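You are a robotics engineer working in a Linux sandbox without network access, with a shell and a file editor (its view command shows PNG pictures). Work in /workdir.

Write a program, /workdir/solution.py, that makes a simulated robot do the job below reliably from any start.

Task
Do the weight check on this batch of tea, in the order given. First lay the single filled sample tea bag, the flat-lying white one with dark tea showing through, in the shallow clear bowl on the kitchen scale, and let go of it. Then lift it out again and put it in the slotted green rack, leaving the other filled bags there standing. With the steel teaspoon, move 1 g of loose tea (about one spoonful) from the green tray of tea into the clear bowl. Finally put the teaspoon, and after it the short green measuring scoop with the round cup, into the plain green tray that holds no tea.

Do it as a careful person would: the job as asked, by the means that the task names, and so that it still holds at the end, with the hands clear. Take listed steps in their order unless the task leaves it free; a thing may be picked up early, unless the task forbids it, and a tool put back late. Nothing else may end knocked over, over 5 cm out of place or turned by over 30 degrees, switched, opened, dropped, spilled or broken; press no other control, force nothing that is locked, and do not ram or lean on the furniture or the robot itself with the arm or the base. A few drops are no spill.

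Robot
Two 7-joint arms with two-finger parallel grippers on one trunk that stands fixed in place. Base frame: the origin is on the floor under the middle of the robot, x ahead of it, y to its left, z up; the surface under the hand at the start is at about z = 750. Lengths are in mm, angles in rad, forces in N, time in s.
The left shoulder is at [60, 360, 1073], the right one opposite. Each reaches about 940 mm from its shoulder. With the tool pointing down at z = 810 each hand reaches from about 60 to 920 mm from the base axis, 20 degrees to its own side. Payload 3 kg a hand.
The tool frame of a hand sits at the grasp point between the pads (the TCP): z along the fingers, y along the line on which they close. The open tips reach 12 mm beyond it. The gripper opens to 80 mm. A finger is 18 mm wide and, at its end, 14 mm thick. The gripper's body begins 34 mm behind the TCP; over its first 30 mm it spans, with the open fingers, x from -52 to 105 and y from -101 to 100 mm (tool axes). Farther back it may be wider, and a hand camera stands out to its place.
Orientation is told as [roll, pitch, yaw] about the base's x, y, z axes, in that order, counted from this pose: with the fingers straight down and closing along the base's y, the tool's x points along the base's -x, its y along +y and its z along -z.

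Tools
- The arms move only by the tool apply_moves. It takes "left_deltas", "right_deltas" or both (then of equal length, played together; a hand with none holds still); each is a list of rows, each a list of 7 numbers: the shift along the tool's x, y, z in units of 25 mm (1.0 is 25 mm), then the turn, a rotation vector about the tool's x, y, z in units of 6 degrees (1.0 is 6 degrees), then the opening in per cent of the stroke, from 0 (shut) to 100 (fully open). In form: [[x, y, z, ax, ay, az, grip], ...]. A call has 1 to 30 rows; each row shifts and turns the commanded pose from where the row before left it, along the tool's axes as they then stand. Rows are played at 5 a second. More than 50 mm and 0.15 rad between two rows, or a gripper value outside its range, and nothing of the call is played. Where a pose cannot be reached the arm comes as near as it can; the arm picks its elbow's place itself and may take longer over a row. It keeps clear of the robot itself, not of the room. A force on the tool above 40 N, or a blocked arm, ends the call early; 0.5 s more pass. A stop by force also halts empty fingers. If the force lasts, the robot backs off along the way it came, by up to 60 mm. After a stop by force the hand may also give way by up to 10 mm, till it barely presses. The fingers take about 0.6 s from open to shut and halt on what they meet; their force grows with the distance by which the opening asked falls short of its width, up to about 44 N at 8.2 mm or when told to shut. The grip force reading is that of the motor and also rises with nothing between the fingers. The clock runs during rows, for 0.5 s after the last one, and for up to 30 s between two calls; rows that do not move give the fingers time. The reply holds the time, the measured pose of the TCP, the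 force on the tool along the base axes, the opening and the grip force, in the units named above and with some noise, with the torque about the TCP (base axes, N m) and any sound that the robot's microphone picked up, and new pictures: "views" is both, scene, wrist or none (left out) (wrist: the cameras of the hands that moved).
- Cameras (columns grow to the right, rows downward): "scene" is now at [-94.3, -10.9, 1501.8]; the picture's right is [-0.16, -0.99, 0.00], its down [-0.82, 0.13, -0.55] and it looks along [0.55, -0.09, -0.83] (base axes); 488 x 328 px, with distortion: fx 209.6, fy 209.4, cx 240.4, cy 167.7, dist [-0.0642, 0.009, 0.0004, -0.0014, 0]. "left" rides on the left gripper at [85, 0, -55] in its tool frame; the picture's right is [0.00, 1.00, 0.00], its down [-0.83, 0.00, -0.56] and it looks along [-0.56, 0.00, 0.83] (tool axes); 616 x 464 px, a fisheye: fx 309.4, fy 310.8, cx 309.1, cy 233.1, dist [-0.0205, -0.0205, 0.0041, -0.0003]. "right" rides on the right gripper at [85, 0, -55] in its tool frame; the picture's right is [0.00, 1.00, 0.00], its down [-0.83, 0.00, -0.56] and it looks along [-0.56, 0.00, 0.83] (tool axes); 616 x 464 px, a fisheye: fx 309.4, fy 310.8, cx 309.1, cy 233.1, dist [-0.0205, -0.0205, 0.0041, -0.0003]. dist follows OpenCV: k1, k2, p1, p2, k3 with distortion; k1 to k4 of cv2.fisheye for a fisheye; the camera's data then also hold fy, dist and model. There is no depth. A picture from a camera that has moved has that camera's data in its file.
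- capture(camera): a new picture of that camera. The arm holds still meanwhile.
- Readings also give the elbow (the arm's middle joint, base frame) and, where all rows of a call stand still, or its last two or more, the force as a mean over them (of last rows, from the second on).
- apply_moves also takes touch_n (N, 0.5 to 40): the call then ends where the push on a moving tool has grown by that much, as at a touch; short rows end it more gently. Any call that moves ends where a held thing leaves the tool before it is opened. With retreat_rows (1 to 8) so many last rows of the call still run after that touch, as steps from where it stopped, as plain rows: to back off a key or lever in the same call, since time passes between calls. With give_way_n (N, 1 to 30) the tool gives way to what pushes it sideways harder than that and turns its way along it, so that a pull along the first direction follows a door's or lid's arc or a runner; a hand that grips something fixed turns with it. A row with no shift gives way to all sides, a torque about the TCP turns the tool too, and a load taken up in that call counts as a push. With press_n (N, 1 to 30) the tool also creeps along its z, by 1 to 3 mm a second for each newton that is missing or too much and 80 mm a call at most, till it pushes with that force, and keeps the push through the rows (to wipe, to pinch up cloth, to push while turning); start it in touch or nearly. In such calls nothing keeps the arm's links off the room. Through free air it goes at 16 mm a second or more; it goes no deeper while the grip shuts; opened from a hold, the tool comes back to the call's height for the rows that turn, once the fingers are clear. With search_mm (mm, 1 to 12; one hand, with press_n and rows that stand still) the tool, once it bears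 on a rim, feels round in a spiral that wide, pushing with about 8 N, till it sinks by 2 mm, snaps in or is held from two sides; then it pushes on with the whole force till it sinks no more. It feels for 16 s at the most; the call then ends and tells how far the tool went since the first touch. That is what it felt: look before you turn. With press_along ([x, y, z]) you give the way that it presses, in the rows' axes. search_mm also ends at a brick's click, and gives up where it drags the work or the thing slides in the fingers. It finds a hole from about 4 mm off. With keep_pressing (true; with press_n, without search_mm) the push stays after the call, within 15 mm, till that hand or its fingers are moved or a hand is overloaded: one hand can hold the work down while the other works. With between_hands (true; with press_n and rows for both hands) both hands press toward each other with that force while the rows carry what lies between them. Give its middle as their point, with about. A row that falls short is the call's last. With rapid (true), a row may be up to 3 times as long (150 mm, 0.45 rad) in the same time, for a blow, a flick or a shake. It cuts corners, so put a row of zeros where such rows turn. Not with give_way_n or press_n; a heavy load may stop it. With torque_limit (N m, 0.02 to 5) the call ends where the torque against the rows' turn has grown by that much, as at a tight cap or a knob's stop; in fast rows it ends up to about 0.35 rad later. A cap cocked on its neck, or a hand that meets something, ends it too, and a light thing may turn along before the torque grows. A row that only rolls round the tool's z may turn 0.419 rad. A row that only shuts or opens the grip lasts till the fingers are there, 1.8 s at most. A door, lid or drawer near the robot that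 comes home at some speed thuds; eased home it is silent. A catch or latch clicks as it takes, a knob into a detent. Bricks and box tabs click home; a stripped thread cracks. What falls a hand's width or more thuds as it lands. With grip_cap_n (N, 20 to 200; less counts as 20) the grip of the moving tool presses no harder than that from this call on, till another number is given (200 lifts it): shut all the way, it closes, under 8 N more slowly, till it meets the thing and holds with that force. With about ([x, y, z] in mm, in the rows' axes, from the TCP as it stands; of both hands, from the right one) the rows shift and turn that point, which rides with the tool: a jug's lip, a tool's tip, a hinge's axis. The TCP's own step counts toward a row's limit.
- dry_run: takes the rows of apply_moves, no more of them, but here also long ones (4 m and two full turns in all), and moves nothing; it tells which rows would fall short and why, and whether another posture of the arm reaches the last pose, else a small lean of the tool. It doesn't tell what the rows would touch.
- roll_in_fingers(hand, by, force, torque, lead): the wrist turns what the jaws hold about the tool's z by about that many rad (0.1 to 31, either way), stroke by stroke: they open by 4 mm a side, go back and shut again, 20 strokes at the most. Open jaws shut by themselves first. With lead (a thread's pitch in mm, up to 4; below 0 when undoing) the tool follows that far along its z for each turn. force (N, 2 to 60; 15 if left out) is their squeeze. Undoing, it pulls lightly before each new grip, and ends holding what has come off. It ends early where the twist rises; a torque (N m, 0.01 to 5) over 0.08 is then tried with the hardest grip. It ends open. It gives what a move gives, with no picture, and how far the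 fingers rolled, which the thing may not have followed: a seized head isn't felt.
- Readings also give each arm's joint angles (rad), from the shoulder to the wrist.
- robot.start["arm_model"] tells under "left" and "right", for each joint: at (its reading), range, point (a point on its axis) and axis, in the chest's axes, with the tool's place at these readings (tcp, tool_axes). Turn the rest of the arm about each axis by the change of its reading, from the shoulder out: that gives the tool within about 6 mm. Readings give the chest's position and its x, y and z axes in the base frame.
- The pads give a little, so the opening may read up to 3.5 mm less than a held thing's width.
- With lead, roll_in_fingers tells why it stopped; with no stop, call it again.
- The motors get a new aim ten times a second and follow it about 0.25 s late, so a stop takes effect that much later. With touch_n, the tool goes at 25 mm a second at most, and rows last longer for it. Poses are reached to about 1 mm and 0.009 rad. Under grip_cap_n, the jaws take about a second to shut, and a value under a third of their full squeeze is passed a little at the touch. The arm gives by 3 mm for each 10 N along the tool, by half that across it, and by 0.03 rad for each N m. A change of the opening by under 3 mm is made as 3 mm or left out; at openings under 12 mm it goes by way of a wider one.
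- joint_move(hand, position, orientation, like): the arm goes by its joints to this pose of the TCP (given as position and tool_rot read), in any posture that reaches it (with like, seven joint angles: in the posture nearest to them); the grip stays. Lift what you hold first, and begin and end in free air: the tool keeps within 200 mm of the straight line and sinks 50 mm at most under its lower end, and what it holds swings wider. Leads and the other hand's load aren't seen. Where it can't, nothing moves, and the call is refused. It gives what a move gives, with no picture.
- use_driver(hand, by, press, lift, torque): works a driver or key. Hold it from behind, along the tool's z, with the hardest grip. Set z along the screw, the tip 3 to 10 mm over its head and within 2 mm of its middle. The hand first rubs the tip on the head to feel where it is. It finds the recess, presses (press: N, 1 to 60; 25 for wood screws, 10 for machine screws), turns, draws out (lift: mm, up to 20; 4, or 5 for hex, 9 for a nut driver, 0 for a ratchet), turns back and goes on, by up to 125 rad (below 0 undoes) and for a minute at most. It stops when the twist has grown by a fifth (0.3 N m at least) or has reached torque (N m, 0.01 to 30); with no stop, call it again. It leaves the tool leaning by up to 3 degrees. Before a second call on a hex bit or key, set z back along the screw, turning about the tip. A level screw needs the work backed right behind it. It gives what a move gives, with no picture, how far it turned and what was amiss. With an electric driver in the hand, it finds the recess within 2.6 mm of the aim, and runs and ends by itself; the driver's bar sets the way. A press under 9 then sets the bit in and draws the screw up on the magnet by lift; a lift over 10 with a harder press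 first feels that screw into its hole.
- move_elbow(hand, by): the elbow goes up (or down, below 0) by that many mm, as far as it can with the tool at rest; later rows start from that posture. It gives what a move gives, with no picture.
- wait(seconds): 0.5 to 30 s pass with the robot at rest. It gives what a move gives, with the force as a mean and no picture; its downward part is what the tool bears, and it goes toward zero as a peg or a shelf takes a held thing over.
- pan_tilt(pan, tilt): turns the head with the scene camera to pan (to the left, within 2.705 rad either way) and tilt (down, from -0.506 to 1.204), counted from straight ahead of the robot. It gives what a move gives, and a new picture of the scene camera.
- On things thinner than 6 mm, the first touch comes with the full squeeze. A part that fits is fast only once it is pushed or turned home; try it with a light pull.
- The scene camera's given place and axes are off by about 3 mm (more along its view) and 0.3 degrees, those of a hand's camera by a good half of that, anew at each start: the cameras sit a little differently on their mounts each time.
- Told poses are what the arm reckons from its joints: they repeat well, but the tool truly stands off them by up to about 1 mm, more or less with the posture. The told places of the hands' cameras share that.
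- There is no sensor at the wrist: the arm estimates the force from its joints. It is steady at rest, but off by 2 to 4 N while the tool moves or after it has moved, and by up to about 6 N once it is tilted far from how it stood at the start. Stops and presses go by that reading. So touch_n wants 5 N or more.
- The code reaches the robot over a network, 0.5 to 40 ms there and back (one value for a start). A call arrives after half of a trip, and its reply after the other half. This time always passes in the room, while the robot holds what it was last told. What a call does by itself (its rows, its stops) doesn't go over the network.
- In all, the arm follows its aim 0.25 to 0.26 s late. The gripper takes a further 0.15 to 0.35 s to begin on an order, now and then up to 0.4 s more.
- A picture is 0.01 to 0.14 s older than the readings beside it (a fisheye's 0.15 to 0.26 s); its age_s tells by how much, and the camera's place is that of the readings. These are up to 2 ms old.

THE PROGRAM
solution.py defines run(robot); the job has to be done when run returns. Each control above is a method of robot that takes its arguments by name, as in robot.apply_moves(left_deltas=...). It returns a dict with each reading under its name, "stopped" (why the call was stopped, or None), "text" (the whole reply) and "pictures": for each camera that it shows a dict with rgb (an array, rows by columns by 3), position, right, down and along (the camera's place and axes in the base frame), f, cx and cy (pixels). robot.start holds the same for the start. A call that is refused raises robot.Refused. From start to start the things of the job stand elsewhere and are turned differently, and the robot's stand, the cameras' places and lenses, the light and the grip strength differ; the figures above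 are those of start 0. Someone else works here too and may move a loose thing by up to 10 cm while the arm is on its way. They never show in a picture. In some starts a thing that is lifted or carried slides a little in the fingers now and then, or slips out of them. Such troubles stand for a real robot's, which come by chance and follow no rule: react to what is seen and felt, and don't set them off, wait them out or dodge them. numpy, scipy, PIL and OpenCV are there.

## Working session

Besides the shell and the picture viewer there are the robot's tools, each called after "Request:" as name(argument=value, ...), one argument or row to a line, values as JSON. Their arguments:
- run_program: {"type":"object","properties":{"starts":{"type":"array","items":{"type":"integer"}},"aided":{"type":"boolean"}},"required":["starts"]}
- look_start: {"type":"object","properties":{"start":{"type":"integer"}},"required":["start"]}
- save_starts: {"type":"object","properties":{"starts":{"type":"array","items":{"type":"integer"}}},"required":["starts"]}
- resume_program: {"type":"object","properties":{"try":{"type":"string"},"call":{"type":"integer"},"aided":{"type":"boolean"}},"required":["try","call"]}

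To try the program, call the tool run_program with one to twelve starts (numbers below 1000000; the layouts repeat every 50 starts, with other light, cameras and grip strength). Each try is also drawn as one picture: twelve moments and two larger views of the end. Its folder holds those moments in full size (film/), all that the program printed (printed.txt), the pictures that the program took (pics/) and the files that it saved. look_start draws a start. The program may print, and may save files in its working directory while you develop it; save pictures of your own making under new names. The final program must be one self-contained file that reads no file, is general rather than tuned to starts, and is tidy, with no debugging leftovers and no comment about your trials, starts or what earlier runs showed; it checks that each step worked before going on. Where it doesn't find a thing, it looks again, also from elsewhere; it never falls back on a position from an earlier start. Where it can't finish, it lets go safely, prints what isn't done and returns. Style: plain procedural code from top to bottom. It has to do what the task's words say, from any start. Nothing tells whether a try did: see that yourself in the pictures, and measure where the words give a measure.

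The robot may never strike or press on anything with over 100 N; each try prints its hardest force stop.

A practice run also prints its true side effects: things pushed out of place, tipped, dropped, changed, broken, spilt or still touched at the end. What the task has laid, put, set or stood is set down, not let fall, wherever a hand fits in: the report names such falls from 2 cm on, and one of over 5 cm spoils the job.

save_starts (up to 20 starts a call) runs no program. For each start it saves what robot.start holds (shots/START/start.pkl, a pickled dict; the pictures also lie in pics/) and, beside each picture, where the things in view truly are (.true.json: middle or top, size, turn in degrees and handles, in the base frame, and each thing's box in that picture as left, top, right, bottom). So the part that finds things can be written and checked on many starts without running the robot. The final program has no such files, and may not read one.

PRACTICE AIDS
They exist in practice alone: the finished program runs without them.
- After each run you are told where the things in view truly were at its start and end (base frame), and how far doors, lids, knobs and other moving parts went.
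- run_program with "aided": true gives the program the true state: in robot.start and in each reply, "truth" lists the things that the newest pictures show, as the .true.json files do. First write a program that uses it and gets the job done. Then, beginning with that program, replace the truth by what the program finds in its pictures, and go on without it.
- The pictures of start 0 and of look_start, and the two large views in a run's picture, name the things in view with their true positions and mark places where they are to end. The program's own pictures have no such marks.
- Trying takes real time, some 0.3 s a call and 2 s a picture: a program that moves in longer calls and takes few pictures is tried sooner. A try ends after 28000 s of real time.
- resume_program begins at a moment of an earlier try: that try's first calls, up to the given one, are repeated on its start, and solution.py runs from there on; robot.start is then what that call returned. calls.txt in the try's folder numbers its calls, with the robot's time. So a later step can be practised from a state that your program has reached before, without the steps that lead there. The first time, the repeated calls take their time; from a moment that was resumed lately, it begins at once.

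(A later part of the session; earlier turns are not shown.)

```bash
cd /workdir; cat src/e_handle.py
```

```text
# ---------------------------------------------------------------- picking up and setting down

def grips(offsets, spins, leans, rolls, opening, cap, skew_cost=0.0):
    """Ways to hold a thing, the better ones first in each list. Offset and spin are the hand's, in the thing's axes."""
    return [SimpleNamespace(offset=np.array(offset, float), spin=spin, lean=lean, roll=roll, opening=opening, cap=cap,
                            cost=2 * offsets.index(offset) + 0.25 * abs(lean - leans[0]) + 0.8 * abs(roll)
                            + skew_cost * abs(wrap(spin, 180)))
            for offset, spin, lean, roll in itertools.product(offsets, spins, leans, rolls)]


BAG_PINCHES = [(10, 0, 17), (0, 0, 17), (22, 0, 17), (30, 0, 17), (30, 8, 17), (30, -8, 17), (-12, 0, 17), (-24, 0, 17)]
BAG_GRIPS = grips(BAG_PINCHES, range(0, 360, 15), (0, -10, 10), (0,), 42, 20)
BAG_GRIPS_FOR_RACK = grips(BAG_PINCHES, (90, -90), (-10, 0, -15), (0,), 42, 20)
BAG_CORNERS = [(x, y, z) for z in (-15, 17) for x in (38, -38) for y in (0, 22, -22)]
BAG_CORNER_GRIPS = grips(BAG_CORNERS, range(0, 360, 15), (0, 15, -15, 30, -30), (0,), 34, 20)
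SPOON_GRIPS = {side: grips([(-15, 0, 16 + abs(side))], (180,), (20,), (6 * side,), 26, 200) for side in (-1, 0, 1)}
SPOON_GRIP = SPOON_GRIPS[0][0]
SPOON_NECK_GRIPS = [grip for roll, height in ((0, 14), (10, 17), (15, 18), (20, 19.5))
                    for grip in grips([(11, 0, height)], (0, 180), (0, 10), {roll, -roll}, 20, 200)]
SPOON_TURNING_GRIPS = grips([(-35, 0, 22), (-50, 0, 22)], (180, 0), (0, 10), (22, -22), 22, 200)
SPOON_DRAGS = grips([(47, 0, 21), (-55, 0, 21)], range(0, 360, 30), (0, 10, -10, 20, -20, 30), (0,), 0, 200)
SCOOP_SPINS = [half + spin for half in (0, 180) for spin in range(-54, 55, 18)]
SCOOP_GRIPS = grips([(0, 0, 27)], SCOOP_SPINS, (0, -10, 10), (0, 5, -5), 68, 20, 0.05)
SLANTED_SCOOP_GRIPS = grips([(0, 0, 27)], SCOOP_SPINS, (0, -10, 10, -20, 20), range(-15, 16, 5), 68, 20, 0.05)
SCOOP_DRAGS = grips([(0, 0, 28), (0, 0, 31)], range(0, 360, 15), (0, -10, 10), range(-20, 21, 10), 6, 200)

# The openings that show that a thing is held, the one that frees it, and the points of it that touch down first.
HELD_OPENING = {'bag': (0.7, 12), 'spoon': (0.6, 12), 'scoop': (10, 58)}
RELEASE_OPENING = {'bag': 32, 'spoon': 18, 'scoop': 59}
UNDERSIDE = {
    'bag': lattice([-5, 20], [-8, 8], [-3]),
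    'spoon': np.vstack([SPOON_OUTLINE - [0, 0, 2], [[35, 0, 3], [45, 0, 0], [55, 0, 0.5], [63, 0, 2]]]),
    'scoop': np.vstack([SCOOP_OUTLINE[::3] - [0, 0, 2], arc(14, 0)[::3]]),
}
# How far down a bag may reach from the fingers: with a corner when it is pinched, and when it hangs by one end.
PINCHED_BAG = lattice([0], [-25, 0, 25], [48])
HANGING_BAG = lattice([-35, 0, 35], [-35, 0, 35], [90])


def hand_for(pose, grip):
    return unwound([*placed(pose, grip.offset), pose[3] + grip.spin, grip.lean, grip.roll])


def in_tool(grip, points):
    return (np.asarray(points, float) - grip.offset) @ axes(grip.spin, grip.lean, grip.roll)


def awkwardness(things, hand):
    """Cost of a pose for being close to other things, and for the stretch of the arm and the twist of its wrist."""
    closeness = min(max(0, 18 - headroom(things, carried(hand, HAND), 14)), 30)
    twist = abs(hand[3] - easy_yaw(hand))
    return closeness / 2 + max(0, stretch(hand) - 695) / 2 + twist / 60 + max(0, twist - 140) / 3


def fitting(job, kind, choices, shift=(0, 0)):
    """The grips that there is room for, if the thing lay this far from its place."""
    others, pose = without(job.things, kind), job.things[kind] + [*shift, 0, 0]
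    return [grip for grip in choices if fits(others, hand_for(pose, grip), grip.opening)]


def choose_grip(job, kind, choices):
    others = without(job.things, kind)
    hands = [(hand_for(job.things[kind], grip), grip) for grip in fitting(job, kind, choices)]
    best = cheapest(job, [(grip.cost + awkwardness(others, hand), hand, grip) for hand, grip in hands])
    return best and best[2]


def holding(job):
    return job.held is not None and HELD_OPENING[job.held][0] < job.reply['right_opening'] < HELD_OPENING[job.held][1]


def dangles(job):
    """Whether the bag hangs down by its whole length: it was taken by one end, or has slid to its thin seam."""
    return job.held == 'bag' and (abs(job.grip.offset[0]) > 35 or job.reply['right_opening'] < 1.55)


def check_hold(job):
    if not holding(job):
        raise Mishap(f'the {job.held} is not in the fingers')


def agree(pose, other):
    return np.linalg.norm(pose[:2] - other[:2]) < 12 and abs(wrap(pose[3] - other[3])) < 10


def approach(job, kind, choices):
    """Bring the open fingers over a thing and see that it is still there; follow it if it isn't. Returns the grip."""
    unmoved = False
    for _ in range(5):
        grip = choose_grip(job, kind, choices)
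        if not grip:
            raise Mishap(f'there is no room to take the {kind}')
        before = job.things[kind]
        travel(job, raised(hand_for(before, grip), 55), opening=grip.opening)
        pose, surplus = spot(job, look(job), kind, before, 120)
        if surplus > -0.1 and agree(pose, before):
            job.things[kind] = before + [*(pose - before)[:3] / 2, wrap(pose[3] - before[3]) / 2]
            return grip
        if unmoved:
            return grip
        if surplus > 0:
            job.things[kind] = pose
        locate(job, kind)
        unmoved = agree(job.things[kind], before)
    raise Mishap(f'the {kind} does not stay in place')


def reach_for(job, kind, choices, deeper):
    """Lower the fingers to a thing, and this much deeper unless they touch. Returns the grip and whether they did."""
    grip = approach(job, kind, choices)
    hand = counted_from(hand_pose(job)[3], hand_for(job.things[kind], grip))
    move_freely(job, [raised(hand, 36)])
    touched = move(job, [raised(hand, 8)], step=5, touch_n=8) or move(job, [raised(hand, -deeper)], step=1, touch_n=6)
    if hand_pose(job)[2] > hand[2] + 6:
        raise Mishap(f'the fingers met something above the {kind}')
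    return grip, touched


def drag(job, kind, choices, way):
    """Draw a thing over the table through these shifts from its place, with the fingertips pressed into it."""
    for shift in way:
        choices = fitting(job, kind, choices, shift)
    reach_for(job, kind, choices, 8)
    stopped = move(job, [hand_pose(job) + [*shift, 0, 0, 0, 0] for shift in way], step=8)
    job.things[kind] = job.things[kind] + [*way[-1], 0, 0]
    move(job, [], opening=0, rest=4)
    if stopped:
        raise Mishap(stopped)
    move_freely(job, [raised(hand_pose(job), 45)], step=8)


def lane(job):
    """The x of the bare strip between the table's edge and the containers."""
    return job.things['rack'][0] - 72


def lift(job):
    """Lift the held thing, and take it away from the table's edge as soon as there is room."""
    start, body = hand_pose(job), np.vstack([HAND, finger_points(job.reply['right_opening']), job.load])
    shifts, way = np.linspace(np.clip(lane(job) - job.origin[0], 0, 70), 0, 5), []
    for height in (9, 20, 40, 60):
        hands = [start + [shift, 0, height, 0, 0, 0] for shift in shifts]
        way.append(next((hand for hand in hands if headroom(job.things, carried(hand, body), 12) > 12), hands[-1]))
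    move_freely(job, way, step=12)


def pick_up(job, kind, choices):
    deeper = 8 if kind == 'spoon' else 0
    grip, touched = reach_for(job, kind, choices, deeper)
    if kind != 'bag':
        move(job, [raised(hand_pose(job), 1.2 if touched else deeper)])
    move(job, [], opening=0, rest=1, grip_cap_n=grip.cap)
    move(job, [], rest=3)
    job.held, job.grip, job.source, job.origin = kind, grip, hand_pose(job), job.things.pop(kind)
    job.middle, job.load = in_tool(grip, [0, 0, 0]), in_tool(grip, UNDERSIDE[kind])
    job.droop, job.laden, job.fallen = 0.0, False, False
    check_hold(job)
    lift(job)
    check_hold(job)


def carry(job, goal, **options):
    """Travel with the held thing, leaving room for it to swing in the fingers."""
    load = HANGING_BAG if dangles(job) else PINCHED_BAG if job.held == 'bag' else job.load
    travel(job, goal, [load @ turn(0, angle) for angle in (-20, 0, 20)], job.middle, **options)
    check_hold(job)


def carry_round(job, goal):
    """Carry by way of the lane, where a thing that slips does the least harm."""
    start = hand_pose(job)
    bends = [drawn_in(np.array([x, hand[1], TABLE + 90, *hand[3:]]))
             for x, hand in ((min(start[0], lane(job)), start), (lane(job), goal))]
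    for hand in [*bends, goal] if abs(goal[1] - start[1]) > 80 else [goal]:
        if not dangles(job):
            carry(job, hand)
    if dangles(job):
        raise Mishap('the bag has slid in the fingers')


def pose_of_held(job, hand):
    """Where the held thing will lie if it is let go at this pose of the hand."""
    middle = carried(hand, job.middle)
    return np.array([*middle[:2], ground(without(job.things, *LOOSE), middle), wrap(hand[3] - job.grip.spin)])


def choose_drop(job, place, spots, spins, leans, rolls):
    """The pose that sets the held thing down most nearly flat at one of these spots of a container."""
    container, options = job.things[place], []
    for (rank, spot_in_place), spin, lean, roll in itertools.product(enumerate(spots), spins, leans, rolls):
        target = placed(container, [*spot_in_place, 0])
        hand = unwound([*target, container[3] + spin, lean, roll])
        hand[:2] += (target - carried(hand, job.middle))[:2]
        hand[2] += 1 - headroom(job.things, carried(hand, job.load), 2)
        fall = max(0, -slack(job.things, hand, RELEASE_OPENING[job.held]))
        hand[2] += fall
        if fall < 12 and within_reach(hand):
            cost = 3 * carried(hand, job.middle)[2] + rank + abs(roll) / 3 + awkwardness(job.things, hand)
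            options.append((cost, hand))
    best = cheapest(job, options)
    if not best:
        raise Mishap(f'there is no room for the {job.held} in the {place}')
    return best[1]


def set_down(job, hand):
    """Lower the held thing to this pose or till it touches, let go of it and draw back."""
    carry(job, raised(hand, 14))
    move(job, [counted_from(hand_pose(job)[3], hand)], step=2.5, touch_n=6)
    job.things[job.held] = pose_of_held(job, hand_pose(job))
    move(job, [], opening=RELEASE_OPENING[job.held], rest=3)
    job.held = None
    move_freely(job, [raised(hand_pose(job), 45)], step=12)


def bare_places(job):
    """Places in the lane between the bag and the scale, those with the most bare table round them first."""
    places = lattice([lane(job)], job.things['rack'][1] - [355, 395, 315, 435, 275, 235], [TABLE])
    around = lattice(range(-50, 81, 10), range(-70, 71, 10), [0])
    return sorted(places, key=lambda place: ground(job.things, place + around).mean())


def spare_place(job):
    """A pose of the hand low over bare table."""
    return np.array([*(bare_places(job)[0] + [16, 0, 50]), 0, 0, 0])


def shed_bag(job):
    """If the bag doesn't show where it was let go of, it may cling to the fingers: spread them low over the table."""
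    travel(job, viewpoint(job, 'bag'))
    pose, surplus = spot(job, look(job), 'bag', job.things['bag'], 130)
    if surplus <= 0 or np.linalg.norm(pose[:2] - job.things['bag'][:2]) > 30:
        travel(job, spare_place(job), [HANGING_BAG])
        move(job, [raised(spare_place(job), height) for height in (-15, 10, -15, 10)], opening=80, rest=8)
        job.fallen = True


def is_put_in(job, kind, place, choices):
    """Whether a thing is in a container. If it fell there, that only counts where it can't be taken again."""
    locate(job, kind)
    return lies_in(job, kind, place) and not (job.fallen and choose_grip(job, kind, choices))


def put_in(job, place, spots, spins, leans, rolls=(0,)):
    """Set the held thing down in a container, and see that it lies there."""
    kind = job.held
    hand = choose_drop(job, place, spots, spins, leans, rolls)
    carry_round(job, raised(hand, 70))
    check_in_passing(job, look(job), place)
    set_down(job, hand)
    if kind == 'bag':
        shed_bag(job)
    locate(job, kind)
    if job.fallen or not lies_in(job, kind, place):
        raise Mishap(f'the {kind} has not stayed where it was put in the {place}')
```

```bash
cd /workdir; cat src/a_head.py; cat /tmp/r.py
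```

```text
"""Weight check of a batch of tea, done with the right arm and its hand camera.

Lengths are in mm and angles in degrees. The pose of a thing is [x, y, z of what it stands on, yaw].
The pose of a hand is [x, y, z of its TCP, yaw, lean, roll].
"""
import contextlib
import itertools
from types import SimpleNamespace

import cv2
import numpy as np
from scipy.optimize import minimize
from scipy.spatial.transform import Rotation

TABLE = 750.0
DOWN = np.diag([-1.0, 1.0, -1.0])
UP = np.array([0.0, 0.0, 1.0])


class Mishap(Exception):
    """An attempt at a step went wrong."""


# ---------------------------------------------------------------- geometry

def turn(yaw=0.0, pitch=0.0, roll=0.0):
    return Rotation.from_euler('ZYX', [yaw, pitch, roll], degrees=True).as_matrix()


def axes(yaw=0.0, lean=0.0, roll=0.0):
    """Axes of a hand that points down. A positive lean raises its camera."""
    return turn(yaw, lean, roll) @ DOWN


def wrap(angle, period=360.0):
    return (angle + period / 2) % period - period / 2


def ramp(value, low, high):
    return np.clip((value - low) / (high - low), 0.0, 1.0)


def placed(pose, points):
    """Points given in a thing's own axes, in the base frame."""
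    return np.asarray(points, float) @ turn(pose[3]).T + pose[:3]


def lattice(xs, ys, zs):
    return np.stack(np.meshgrid(xs, ys, zs, indexing='ij'), axis=-1).reshape(-1, 3).astype(float)


def oblong(length, width, z):
    return np.array([[length, -width, 2 * z], [length, width, 2 * z], [-length, width, 2 * z],
                     [-length, -width, 2 * z], [length, -width, 2 * z]]) / 2


def arc(radius, z, first=0.0, last=360.0):
    angles = np.radians(np.linspace(first, last, 37))
    return np.column_stack([radius * np.cos(angles), radius * np.sin(angles), np.full(37, z)])


def mirrored(half):
    """Closed outline from its left half, which is listed from the front end to the back end."""
    half = np.array(half, float)
    return np.vstack([half, half[::-1] * [1, -1, 1], half[:1]])


def trace(outline, spacing):
    """Evenly spaced points on a counter-clockwise outline, and its outward normals there."""
    along = np.concatenate([[0], np.cumsum(np.linalg.norm(np.diff(outline, axis=0), axis=1))])
    marks = np.linspace(0, along[-1], int(along[-1] / spacing) + 1)
    ends = np.column_stack([np.interp(marks, along, outline[:, k]) for k in range(3)])
    normals = np.cross(np.diff(ends, axis=0), UP)
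    return (ends[1:] + ends[:-1]) / 2, normals / np.linalg.norm(normals, axis=1, keepdims=True)


def edge(colour, outline, spacing, inside, outside, weight=1.0):
    """Part of a shape: the colour is there just inside the outline, and is not there just outside it."""
    points, normals = trace(outline, spacing)
    inner = np.vstack([points - depth * normals for depth in inside])
    outer = np.vstack([points + depth * normals for depth in outside])
    weights = np.concatenate([np.full(len(inner), 0.5 / len(inner)), np.full(len(outer), -0.5 / len(outer))])
    return colour, np.vstack([inner, outer]), weight * weights


def fill(colour, points, weight):
    """Part of a shape: the colour is there at all these points."""
    return colour, points, np.full(len(points), weight / len(points))


# ---------------------------------------------------------------- what the things look like

SPOON_OUTLINE = mirrored([[69.5, 1.2, 7.5], [68.7, 4.9, 7.3], [65, 8.7, 7], [58.6, 12, 6.8], [51, 14.2, 6.8],
                          [44, 14.6, 7.2], [36.6, 13.4, 8], [30.6, 10.9, 9], [26.4, 7.2, 10.3], [23.6, 3, 11.3],
                          [18, 2.3, 12], [9, 2, 11], [-15, 3, 7], [-45, 4, 2.5], [-66, 4.2, 2], [-70, 2.5, 3]])
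UPTURNED_OUTLINE = SPOON_OUTLINE @ [[1, 0, -0.097], [0, 1, 0], [0, 0, -1]] + 15.2 * UP
SCOOP_OUTLINE = np.vstack([[[49, -4.5, 25], [49, 4.5, 25]], arc(25.2, 25, 17, 343), [[49, -4.5, 25]]])
RACK_FRONT = np.array([[40, 151, 41], [-75, 151, 43], [-85, 125, 45], [-85, -125, 45], [-75, -151, 43], [40, -151, 41]])
TRAY = [edge('greenish', oblong(289, 155, 60), 6, (2, 6), (2, 5), 0.5),
        fill('green', trace(oblong(262, 128, 57), 8)[0], 0.25)]
STAIN = lattice([15, 25, 35], [-20, -10, 0, 10, 20], [12])
TRAY_INSIDE = lattice(np.arange(-100, 101, 10), np.arange(-36, 37, 12), [30])

# For each kind of thing: its parts, and the angle after which it looks the same again.
SHAPES = {
    'tea tray': (TRAY + [fill('dark', TRAY_INSIDE, 0.25)], 180),
    'plain tray': (TRAY + [fill('greenish', TRAY_INSIDE, 0.25)], 180),
    'rack': ([edge('pale', RACK_FRONT, 4, (2, 6, 10), (2, 6, 10))], 360),
    'basket': ([edge('pink', oblong(312, 136, 73), 6, (2, 5), (2, 6))], 180),
    'bowl': ([edge('white', arc(79.5, 70), 4, (2, 6, 12), (2, 6), 0.8),
              fill('white', lattice(np.arange(-45, 46, 15), np.arange(-45, 46, 15), [45]), 0.2)], 1),
    'bag': ([edge('grey', oblong(100, 72, 6), 4, (3, 8, 16), (3, 8), 0.95),
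             fill('dim', STAIN, 0.05), fill('dim', STAIN * [-1, 1, 1], -0.05)], 360),
    'bag in bowl': ([edge('dim', oblong(42, 64, 14) + [25, 0, 0], 4, (4, 9, 15), (5, 10)),
                     fill('coloured', trace(oblong(58, 80, 14) + [25, 0, 0], 4)[0], -3)], 360),
    'spoon': ([edge('steel', SPOON_OUTLINE, 2, (1.2, 2.2), (1.5, 4, 7), 0.85),
               fill('steel', lattice(np.arange(34, 61, 4), [-6, -2, 2, 6], [8]), 0.15)], 360),
    'upturned spoon': ([edge('steel', UPTURNED_OUTLINE, 2, (1.2, 2.2), (1.5, 4, 7), 0.85),
                        fill('steel', lattice(np.arange(34, 61, 4), [-6, -2, 2, 6], [6]), 0.15)], 360),
    'scoop': ([edge('greenish', SCOOP_OUTLINE, 2, (1.5, 4), (1.5, 4, 8), 0.8),
               fill('greenish', lattice(np.arange(28, 47, 3), [-2, 2], [25]), 0.1),
               fill('green', arc(18, 22), 0.1)], 360),
    'fallen scoop': ([edge('greenish', arc(1, 22) * [26, 19, 1], 2, (3, 7, 11), (5, 10, 18, 28), 0.85),
                      fill('green', arc(8, 22), 0.15)], 180),
    'spoon in tray': ([edge('not green', SPOON_OUTLINE, 2, (1.2, 2.2), (1.5, 4, 7))], 360),
    'scoop in tray': ([edge('contour', arc(25.2, 25), 2, (0,), (-6, -4, 4))], 1),
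}
SPOON_ROLLS = {roll: (SPOON_OUTLINE - 7 * UP) @ turn(0, 0, roll).T + 7 * UP for roll in range(-18, 19, 6)}
SHAPES.update({('spoon', roll): ([edge('steel', outline, 2, (0.6, 1.5), (0.6, 1.5, 3))], 360)
               for roll, outline in SPOON_ROLLS.items()})


# ---------------------------------------------------------------- how much room the things and the hand take

# Rounded boxes (middle x, half length, half width, corner radius, height). A box that is lower than the
# one before it is a hollow in that one.
TRAY_BOXES = [(0, 145, 78, 8, 60), (0, 131, 64, 8, 42), (0, 125, 58, 8, 22), (0, 119, 52, 8, 3)]
BOXES = {
    'tea tray': TRAY_BOXES[:2],
    'plain tray': TRAY_BOXES,
    'bare tea tray': TRAY_BOXES,
    'rack': [(162, 247, 151, 10, 47), (-66, 18, 120, 0, 64), (157, 205, 117, 0, 26), (232, 177, 130, 0, 126)],
    'basket': [(0, 156, 68, 8, 73), (63, 93, 50, 0, 95)],
    'bowl': [(0, 112, 112, 112, 32), (0, 80, 80, 80, 70), (0, 70, 70, 70, 54), (0, 61, 61, 61, 43),
             (0, 52, 52, 52, 35)],
    'bag': [(0, 50, 36, 0, 17)],
    'spoon': [(-22, 48, 5, 0, 12), (47, 23, 15, 12, 13)],
    'scoop': [(36, 13, 7, 0, 24), (0, 26, 26, 26, 25)],
}
HAND = np.vstack([lattice([-23, 0, 23], np.linspace(-101, 101, 27), [-34]),
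                  lattice([-31, 31], np.linspace(-101, 101, 27), [-50, -75, -100]),
                  lattice([-52, -40], [-18, -6, 6, 18], [-46, -84]),
                  lattice([75, 88, 100, 113], [-19, -6, 6, 19], [-52, -85])])
CAMERA = np.array([85.0, 0.0, -55.0])
SHOULDER = np.array([60.0, -360.0, 1073.0])


def ground(things, points, margin=0.0):
    """Height of the table, or of what stands on it, under these points; things count as wider by the margin."""
    top = np.full(points.shape[:-1], TABLE)
    for kind, pose in things.items():
        local = (points - pose[:3]) @ turn(pose[3])
        relief, before = np.full(top.shape, -np.inf), 0
        for middle, length, width, radius, height in BOXES[kind]:
            x, y = np.abs(local[..., 0] - middle) - length + radius, np.abs(local[..., 1]) - width + radius
            outside = np.hypot(np.maximum(x, 0), np.maximum(y, 0)) + np.minimum(np.maximum(x, y), 0) - radius
            relief[outside < (margin if height > before else -margin)] = height
            before = height
        top = np.maximum(top, pose[2] + relief)
    return top


def without(things, *kinds):
    return {kind: pose for kind, pose in things.items() if kind not in kinds}


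def carried(hand, points):
    """Points given in the tool's axes, in the base frame."""
    return np.asarray(points, float) @ axes(*hand[3:]).T + hand[:3]


def finger_points(opening):
    tips = lattice([-9, 0, 9], opening / 2 + np.array([0, 7, 14]), [12, -10])
    knuckles = lattice([-10, 10], [opening / 2 + 26], [-22])
    one = np.vstack([tips, knuckles])
    return np.vstack([one, one * [1, -1, 1]])


def headroom(things, points, margin):
    """How far these points may sink before one of them meets something."""
    return np.min(points[..., 2] - ground(things, points, margin))


def slack(things, hand, opening):
    """How far the hand may sink from this pose. Nearly shut fingers go into a thing, which keeps room for them."""
    fingers = carried(hand, finger_points(opening))
    if opening < 16:
        fingers[:, 2] = np.maximum(fingers[:, 2], TABLE + 32)
    return min(headroom(things, carried(hand, HAND), 5) - 3, headroom(things, fingers, 2) + 1)


def off_the_wall(things, hand):
    """Room between the hand and the wall at the table's right end, which is a metre from the rack."""
    return carried(hand, HAND)[:, 1].min() - (things['rack'][1] - 980)


def fits(things, hand, opening):
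    return within_reach(hand) and slack(things, hand, opening) >= 0 and off_the_wall(things, hand) >= 0


def easy_yaw(hand):
    """The hand's yaw at which the wrist stands in the middle of its range."""
    return 45 + np.degrees(np.arctan2(hand[1] - SHOULDER[1], hand[0] - SHOULDER[0]))


def counted_from(yaw, hand):
    """The same pose, with its yaw within half a turn of this one."""
    return np.array([*hand[:3], yaw + wrap(hand[3] - yaw), *hand[4:]], float)


def unwound(hand):
    """The same pose, with its yaw counted the way the wrist can get there."""
    return counted_from(easy_yaw(hand), hand)


def stretch(hand):
    """Distance from the shoulder to the wrist; the arm is straight at about 720."""
    wrist = (carried(hand, [0, 0, -207]) - SHOULDER) @ axes(*hand[3:])
    return np.hypot(np.hypot(wrist[0], wrist[1]) - 88, wrist[2])


def within_reach(hand):
    return stretch(hand) < 712
import glob,numpy as np
exec(''.join(open(f).read() for f in sorted(glob.glob('src/[a-f]_*.py'))))
np.set_printoptions(precision=0,suppress=True,linewidth=200)
cheapest=lambda job,o: min(o,key=lambda x:x[0]) if o else None
def pour(job,place,yaw,tilt,dwell=0): print('  empty',place-job.things['tea tray'][:3],yaw,spoon_hand(job,place+UP*80,yaw,tilt))
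def carry(job,h,**k): print('  hover',h,round(stretch(h)))
for x,y,dx,dy in ((880,-219,0,-50),(896,-260,50,-100),(902,-260,50,-100),(910,-260,50,-100)):
 for droop in (0,8):
  th={k:np.array(v,float)+[dx,dy,0,0] for k,v in {'plain tray':[741,86,750,3],'rack':[588,315,750,0],'basket':[697,-412,750,-1],'bowl':[679,-264,750,0]}.items()}
  th['tea tray']=tray=np.array([x,y,750,-89.])
  sl=lambda p: in_tool(SPOON_GRIP,(p-[-15,0,7])@turn(0,droop).T+[-15,0,7])
  job=SimpleNamespace(things=th,grip=SPOON_GRIP,droop=droop,tip=sl(SPOON_TIP),load=sl(UNDERSIDE['spoon']))
  print(x,y,droop)
  for beside,reach in ((0,77),(-30,73),(30,65),(-30,85)):
    try:
        hs=plan_stroke(job,beside,reach); tip=carried(hs[3],job.tip)
        print('  ',beside,'aside',round(((tip-tray[:3])@turn(tray[3]))[1]),'yaw',hs[0][3],'roll',np.array([h[5] for h in hs]))
    except Mishap as m: print('  ',beside,m)
  try: empty_spoon(job)
  except Mishap as m: print(m)
```

```bash
cd /workdir; cat src/c_motion.py src/d_find.py; cat tools/build.sh; cat dev/t0.py; cat tools/mkres.py
```

```text
# ---------------------------------------------------------------- moving

def hand_pose(job, side='right'):
    """The hand's pose now, with its yaw counted the way the joints have turned."""
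    roll, lean, yaw = np.degrees(job.reply[side + '_tool_rot'])
    trunk, _, shoulder, _, forearm, _, twist = np.degrees(job.reply[side + '_joint angles'])
    return counted_from(trunk + shoulder - forearm - twist, [*job.reply[side + '_position'], yaw, lean, roll])


def raised(hand, by):
    return hand + [0, 0, by, 0, 0, 0]


def rows_along(start, goals, opening, step, twist):
    rows = []
    for goal in goals:
        change = np.asarray(goal, float) - start
        count = int(max(np.linalg.norm(change[:3]) / step, np.linalg.norm(change[3:]) / twist)) + 1
        poses = np.linspace(start, goal, count + 1)
        for before, after in zip(poses, poses[1:]):
            frame = axes(*before[3:])
            spin = Rotation.from_matrix(frame.T @ axes(*after[3:])).as_rotvec(degrees=True)
            rows.append([*((after - before)[:3] @ frame / 25), *(spin / 6), opening / 0.8])
        start = poses[-1]
    return [[float(value) for value in row] for row in rows]


def move(job, goals, opening=None, step=35, twist=7, rest=0, side='right', **options):
    """Move the hand through these poses and rest there for some rows. Returns why it stopped early, if it did."""
    if opening is not None:
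        job.opening[side] = opening
    rows = rows_along(hand_pose(job, side), goals, job.opening[side], step, twist)
    rows += [[0.0] * 6 + [job.opening[side] / 0.8]] * rest
    for first in range(0, len(rows), 30):
        job.reply = job.robot.apply_moves(**{side + '_deltas': rows[first:first + 30]}, **options)
        if job.reply['stopped']:
            return job.reply['stopped']
    return None


def move_freely(job, goals, side='right', **options):
    """A move that should meet nothing and arrive."""
    stopped = move(job, goals, side=side, **options)
    if stopped:
        raise Mishap(stopped)
    if goals and np.abs(hand_pose(job, side) - goals[-1]).max() > 8:
        raise Mishap('the hand did not get there')


def drawn_in(hand):
    """The pose, shifted toward the shoulder if it is out of reach."""
    toward = (SHOULDER - hand[:3]) * [1, 1, 0]
    return hand if within_reach(hand) else hand + [*toward / np.linalg.norm(toward) * (stretch(hand) - 700), 0, 0, 0]


def travel(job, goal, load=(), pivot=(0, 0, 0), **options):
    """Go up, across and down to a pose, keeping the hand and the points of its load clear of everything.

    The pivot is the point of the tool that goes straight while the hand turns.
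    """
    start, goal = hand_pose(job), unwound(goal)
    body = np.vstack([HAND, finger_points(job.reply['right_opening']), *load])
    way = np.linspace(start, goal, 25)
    way[:, :3] += np.linspace(carried(start, pivot), carried(goal, pivot), 25) - [carried(hand, pivot) for hand in way]
    detour = [drawn_in(hand) for hand in way[4:-1:4] if abs(goal[3] - start[3]) > 60 or not within_reach(hand)]
    lacks = [(hand[2], 22 - headroom(job.things, carried(hand, body), 12)) for hand in [*way, *detour]]
    if max(lack for _, lack in lacks) <= 0:
        return move_freely(job, [*detour, goal], **options)
    height = max(z + lack for z, lack in lacks)
    move_freely(job, [raised(hand, max(height - hand[2], 0)) for hand in (start, *detour, goal)] + [goal], **options)


def wound_up(job):
    """Whether the shoulder has swung far round or the wrist is flipping over: the arm then soon meets its stops."""
    _, _, shoulder, _, forearm, wrist, _ = job.reply['right_joint angles']
    return abs(shoulder) > 1.4 or (abs(forearm) > 1.2 and wrist < -0.03)


def change_posture(job, hand, like):
    """Go to a pose by the joints, in a posture like this one, if the arm finds a way."""
    with contextlib.suppress(job.robot.Refused):
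        job.reply = job.robot.joint_move(hand='right', position=hand[:3].tolist(), like=[float(q) for q in like],
                                         orientation=np.radians(wrap(hand[:2:-1])).tolist())


def ease_arm(job):
    """Keep the elbow up and the wrist bent the usual way, with the hand where it is."""
    if abs(job.reply['right_joint angles'][2]) > 0.45:
        job.reply = job.robot.move_elbow(hand='right', by=200)
    if wound_up(job):
        trunk, pitch, shoulder, elbow, forearm, wrist, twist = job.reply['right_joint angles']
        eased = np.clip(forearm, -1.5, 1.5)
        like = [trunk + shoulder, pitch, 0, elbow, eased, max(wrist, 0.15), twist + forearm - eased]
        change_posture(job, hand_pose(job), like)


def straighten_wrist(job):
    """Tilt the hand a little toward the line of the forearm, if the wrist is bent backward."""
    hand, (*_, wrist, twist) = hand_pose(job), job.reply['right_joint angles']
    tilt = Rotation.from_rotvec(np.clip(-wrist, 0, 0.1) * np.array([np.sin(twist), np.cos(twist), 0]))
    angles = Rotation.from_matrix(axes(*hand[3:]) @ tilt.as_matrix() @ DOWN).as_euler('ZYX', degrees=True)
    move(job, [counted_from(hand[3], [*hand[:3], *angles])])


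def unwind(job):
    """Get a wound-up arm back to its usual posture: near where it is, or else high over the table."""
    for _ in range(4):
        if wound_up(job):
            move(job, [raised(hand_pose(job), max(0, TABLE + 120 - hand_pose(job)[2]))])
            straighten_wrist(job)
            ease_arm(job)
    if wound_up(job):
        move(job, [raised(hand_pose(job), 1040 - hand_pose(job)[2])])
        change_posture(job, np.array([600, -200, 1000, 0, 0, 0]), [0.2, 0.3, 0, 1.7, 0, 1.1, 0.2])


def reachable(job, goal):
    rows = rows_along(hand_pose(job), [raised(goal, 80), goal], job.opening['right'], 150, 30)
    return 'fall short' not in job.robot.dry_run(right_deltas=rows)['text']


def cheapest(job, options):
    """Of (cost, hand pose, ...) options, the one with the least cost that the arm can take."""
    for option in sorted(options, key=lambda option: option[0])[:25]:
        if reachable(job, option[1]):
            return option
    return None


def shifted_camera(picture, shift):
    return {**picture, 'position': picture['position'] + shift @ [picture['right'], picture['down'], picture['along']]}


def look(job):
    """A picture from the right hand, once it has come to rest."""
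    ease_arm(job)
    move(job, [], rest=1)
    picture = job.robot.capture(camera='right')['pictures']['right']
    picture['maps'] = colour_maps(picture, job.gains, job.reply['right_opening'])
    return shifted_camera(picture, job.camera_shift)


# ---------------------------------------------------------------- finding the things

CONTAINERS = ('tea tray', 'plain tray', 'rack', 'basket', 'bowl')
LOOSE = ('bag', 'spoon', 'scoop')
LEAST_LIKENESS = {'tea tray': 0.55, 'plain tray': 0.6, 'rack': 0.7, 'basket': 0.25, 'bowl': 0.6,
                  'bag': 0.62, 'bag in bowl': 0.45, 'spoon': 0.54, 'spoon in tray': 0.47, 'scoop': 0.75,
                  'scoop in tray': 0.52, 'fallen scoop': 0.8}
LEAST_IN_PASSING = {'tea tray': 0.17, 'plain tray': 0.23, 'rack': 0.3, 'bowl': 0.3}
# Where a thing looks different: the container, the shape to look for there, and how far from its middle.
LOOKS_INSIDE = {'bag': ('bowl', 'bag in bowl', 18), 'spoon': ('plain tray', 'spoon in tray', 90),
                'scoop': ('plain tray', 'scoop in tray', 110)}
VIEW_HEIGHT = {'tea tray': 320, 'plain tray': 320, 'rack': 280, 'basket': 340, 'bowl': 250,
               'bag': 200, 'spoon': 200, 'scoop': 190}
OVERVIEWS = np.array([[560, -380, 1030, 0, 20, 0], [690, -350, 1030, 0, 10, 0], [690, -30, 1030, 0, 8, 0],
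                      [560, -50, 1030, 0, 20, 0], [500, 130, 1030, 0, 12, 0]], float)
OTHER_OVERVIEWS = np.array([[480, 60, 960, 0, 15, 0], [620, 60, 990, 0, 0, 0], [660, -160, 980, 0, 10, 0],
                            [480, -180, 960, 0, 15, 0], [480, -450, 960, 0, 15, 0], [640, -450, 990, 0, 10, 0],
                            [800, -300, 1010, 170, 25, 0], [780, -50, 1010, 180, 25, 0]], float)


def inside(pose, place, things):
    x, y, _ = (pose[:3] - things[place][:3]) @ turn(things[place][3])
    middle, length, width, _, _ = BOXES[place][2]
    return abs(x - middle) < length and abs(y) < width and pose[2] < TABLE + 46


def lies_in(job, kind, place):
    return inside(job.things[kind], place, job.things)


def spot(job, picture, kind, middle, reach):
    """Pose of a thing in a picture, and by how much its likeness is above the least that counts."""
    supports = without(job.things, *LOOSE) if kind in LOOSE else {}
    pose, score = search(picture, kind, middle, reach, supports)
    found = [(pose, score - LEAST_LIKENESS[kind])]
    if kind == 'scoop' and found[0][1] <= 0:
        pose, score = search(picture, 'fallen scoop', middle, reach, supports)
        if ground(supports, pose[:3], 8) == TABLE:
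            found.append((pose, min(score - LEAST_LIKENESS['fallen scoop'], 0.01)))
    place, shape, spread = LOOKS_INSIDE.get(kind, (None, None, None))
    if place in supports and np.linalg.norm(supports[place][:2] - middle[:2]) < reach:
        pose, score = search(picture, shape, supports[place], spread, supports)
        if kind == 'bag' and len(middle) > 3 and abs(wrap(pose[3] - middle[3])) > 120:
            # Only the tea in the bag shows against the bowl, so which end is which goes by how the bag was laid.
            pose = np.array([*placed(pose, [50, 0, 0]), wrap(pose[3] + 180)])
        if inside(pose, place, supports):
            found.append((pose, score - LEAST_LIKENESS[shape]))
    return max(found, key=lambda entry: entry[1])


def survey(job, kinds):
    """Look over the table for these things, from a second round of places if any of them doesn't show."""
    for overviews in (OVERVIEWS, OTHER_OVERVIEWS):
        pictures = []
        for hand in overviews:
            travel(job, hand, opening=80)
            pictures.append(look(job))
        missing = []
        for kind in kinds:
            found = [spot(job, picture, kind, picture['position'] + [40, 0, 0], 260) for picture in pictures]
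            pose, surplus = max(found, key=lambda entry: entry[1])
            if surplus > 0:
                job.things[kind] = pose
            else:
                missing.append(kind)
        kinds = missing
        if not kinds:
            return
    raise Mishap('the ' + ' and the '.join(kinds) + ' cannot be found')


def hand_with_camera_at(place, yaw, lean):
    return np.array([*(place - axes(yaw, lean) @ CAMERA), yaw, lean, 0])


def viewpoint(job, kind):
    """A pose within reach from which the camera sees a thing from as straight above as it can."""
    pose, height = job.things[kind], VIEW_HEIGHT[kind]
    for lean in range(15, -30, -5):
        hand = hand_with_camera_at(pose[:3] + [-height * np.tan(np.radians(22 - lean)), 0, height], 0, lean)
        hand[1] -= min(0, off_the_wall(job.things, hand))
        if within_reach(hand):
            break
    return drawn_in(hand)


def locate(job, kind):
    """Measure a thing from close above. If it isn't where it was, search the table for it."""
    for _ in range(4):
        before = job.things[kind]
        travel(job, viewpoint(job, kind), opening=80)
        picture = look(job)
        pose, surplus = spot(job, picture, kind, before, 130)
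        if surplus <= 0:
            survey(job, [kind])
            continue
        job.things[kind] = pose
        if np.linalg.norm(pose[:2] - before[:2]) < 45:
            return picture
    raise Mishap(f'the {kind} cannot be made out')


def check_in_passing(job, picture, kind):
    """See that a container is still in its place. The hand hides part of it, so it isn't doubted more than twice."""
    before = job.things[kind]
    pose, score = search(picture, kind, before, 110, {})
    still = likeness(picture, kind, before)
    elsewhere = score > still + 0.1 and np.linalg.norm(pose[:2] - before[:2]) > 12
    if (elsewhere or still < LEAST_IN_PASSING[kind]) and job.doubts.count(kind) < 2:
        job.doubts.append(kind)
        raise Mishap(f'the {kind} seems to have been moved')


def calibrate_camera(job):
    """Find how the camera sits on its mount: seen from two sides, the bowl has to show at one and the same place."""
    bowl = job.things['bowl']
    pictures = []
    for yaw in (-90, 90):
        travel(job, hand_with_camera_at(bowl[:3] + UP * 235, yaw, 22))
        pictures.append(look(job))

    def misfit(guess):
        pose = bowl + [*guess[3:], 0, 0]
        return -sum(likeness(shifted_camera(picture, guess[:3]), 'bowl', pose) for picture in pictures) / 2

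    best = minimize(misfit, np.zeros(5), method='Powell', bounds=[(-12, 12)] * 5, options={'xtol': 0.05, 'ftol': 1e-5})
    if -best.fun > LEAST_LIKENESS['bowl']:
        job.camera_shift = job.camera_shift + best.x[:3]
        job.things['bowl'] = bowl + [*best.x[3:], 0, 0]
#!/bin/bash
# build.sh [dbg] [extra files]
cd /workdir; cat src/[a-f]_*.py > solution.py
if [ "$1" = dbg ]; then shift; cat dev/dbg.py "$@" >> solution.py; fi
python3 -m py_compile solution.py && wc -l solution.py

def setup(robot):
    job = SimpleNamespace(robot=robot, reply=robot.start, opening={'left': 80, 'right': robot.start['right_opening']}, camera_shift=np.zeros(3),
                          gains=np.ones(3), things={}, held=None, fallen=False, digs=0, doubts=[], droop=0.0, laden=False)
    DBG.job = job
    return job
"""mkres.py pkl 'extra python' steps... -> dev/tr.py : a run() that resumes with the state saved in that pkl"""
import sys,pickle
p=pickle.load(open(sys.argv[1],'rb'))
open('dev/tr.py','w').write(f'''
def run(robot):
    job = setup(robot)
    job.things = {{k: np.array(v, float) for k, v in { {k:v.round(1).tolist() for k,v in p['things'].items()} }.items()}}
    job.gains, job.camera_shift = np.array({p['gains'].round(3).tolist()}), np.array({p['shift'].round(2).tolist()})
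    {sys.argv[2]}
    for step in [{', '.join(sys.argv[3:])}]:
        if not persist(job, step): break
    persist(job, withdraw)
''')
```

```bash
cd /workdir; ls runs | tail -8; ls runs/087*/ | head -40; ls runs/087*46* 
```

```text
087_start42
087_start43
087_start44
087_start45
087_start46
087_start47
087_start48
087_start49
runs/087_start40/:
calls.txt
film
film.png
pics
printed.txt
solution.py

runs/087_start41/:
calls.txt
film
film.png
pics
printed.txt
solution.py

runs/087_start42/:
calls.txt
film
film.png
pics
printed.txt
solution.py

runs/087_start43/:
calls.txt
film
film.png
pics
printed.txt
solution.py

runs/087_start44/:
calls.txt
film
film.png
pics
printed.txt
solution.py

calls.txt
film
film.png
pics
printed.txt
solution.py
```

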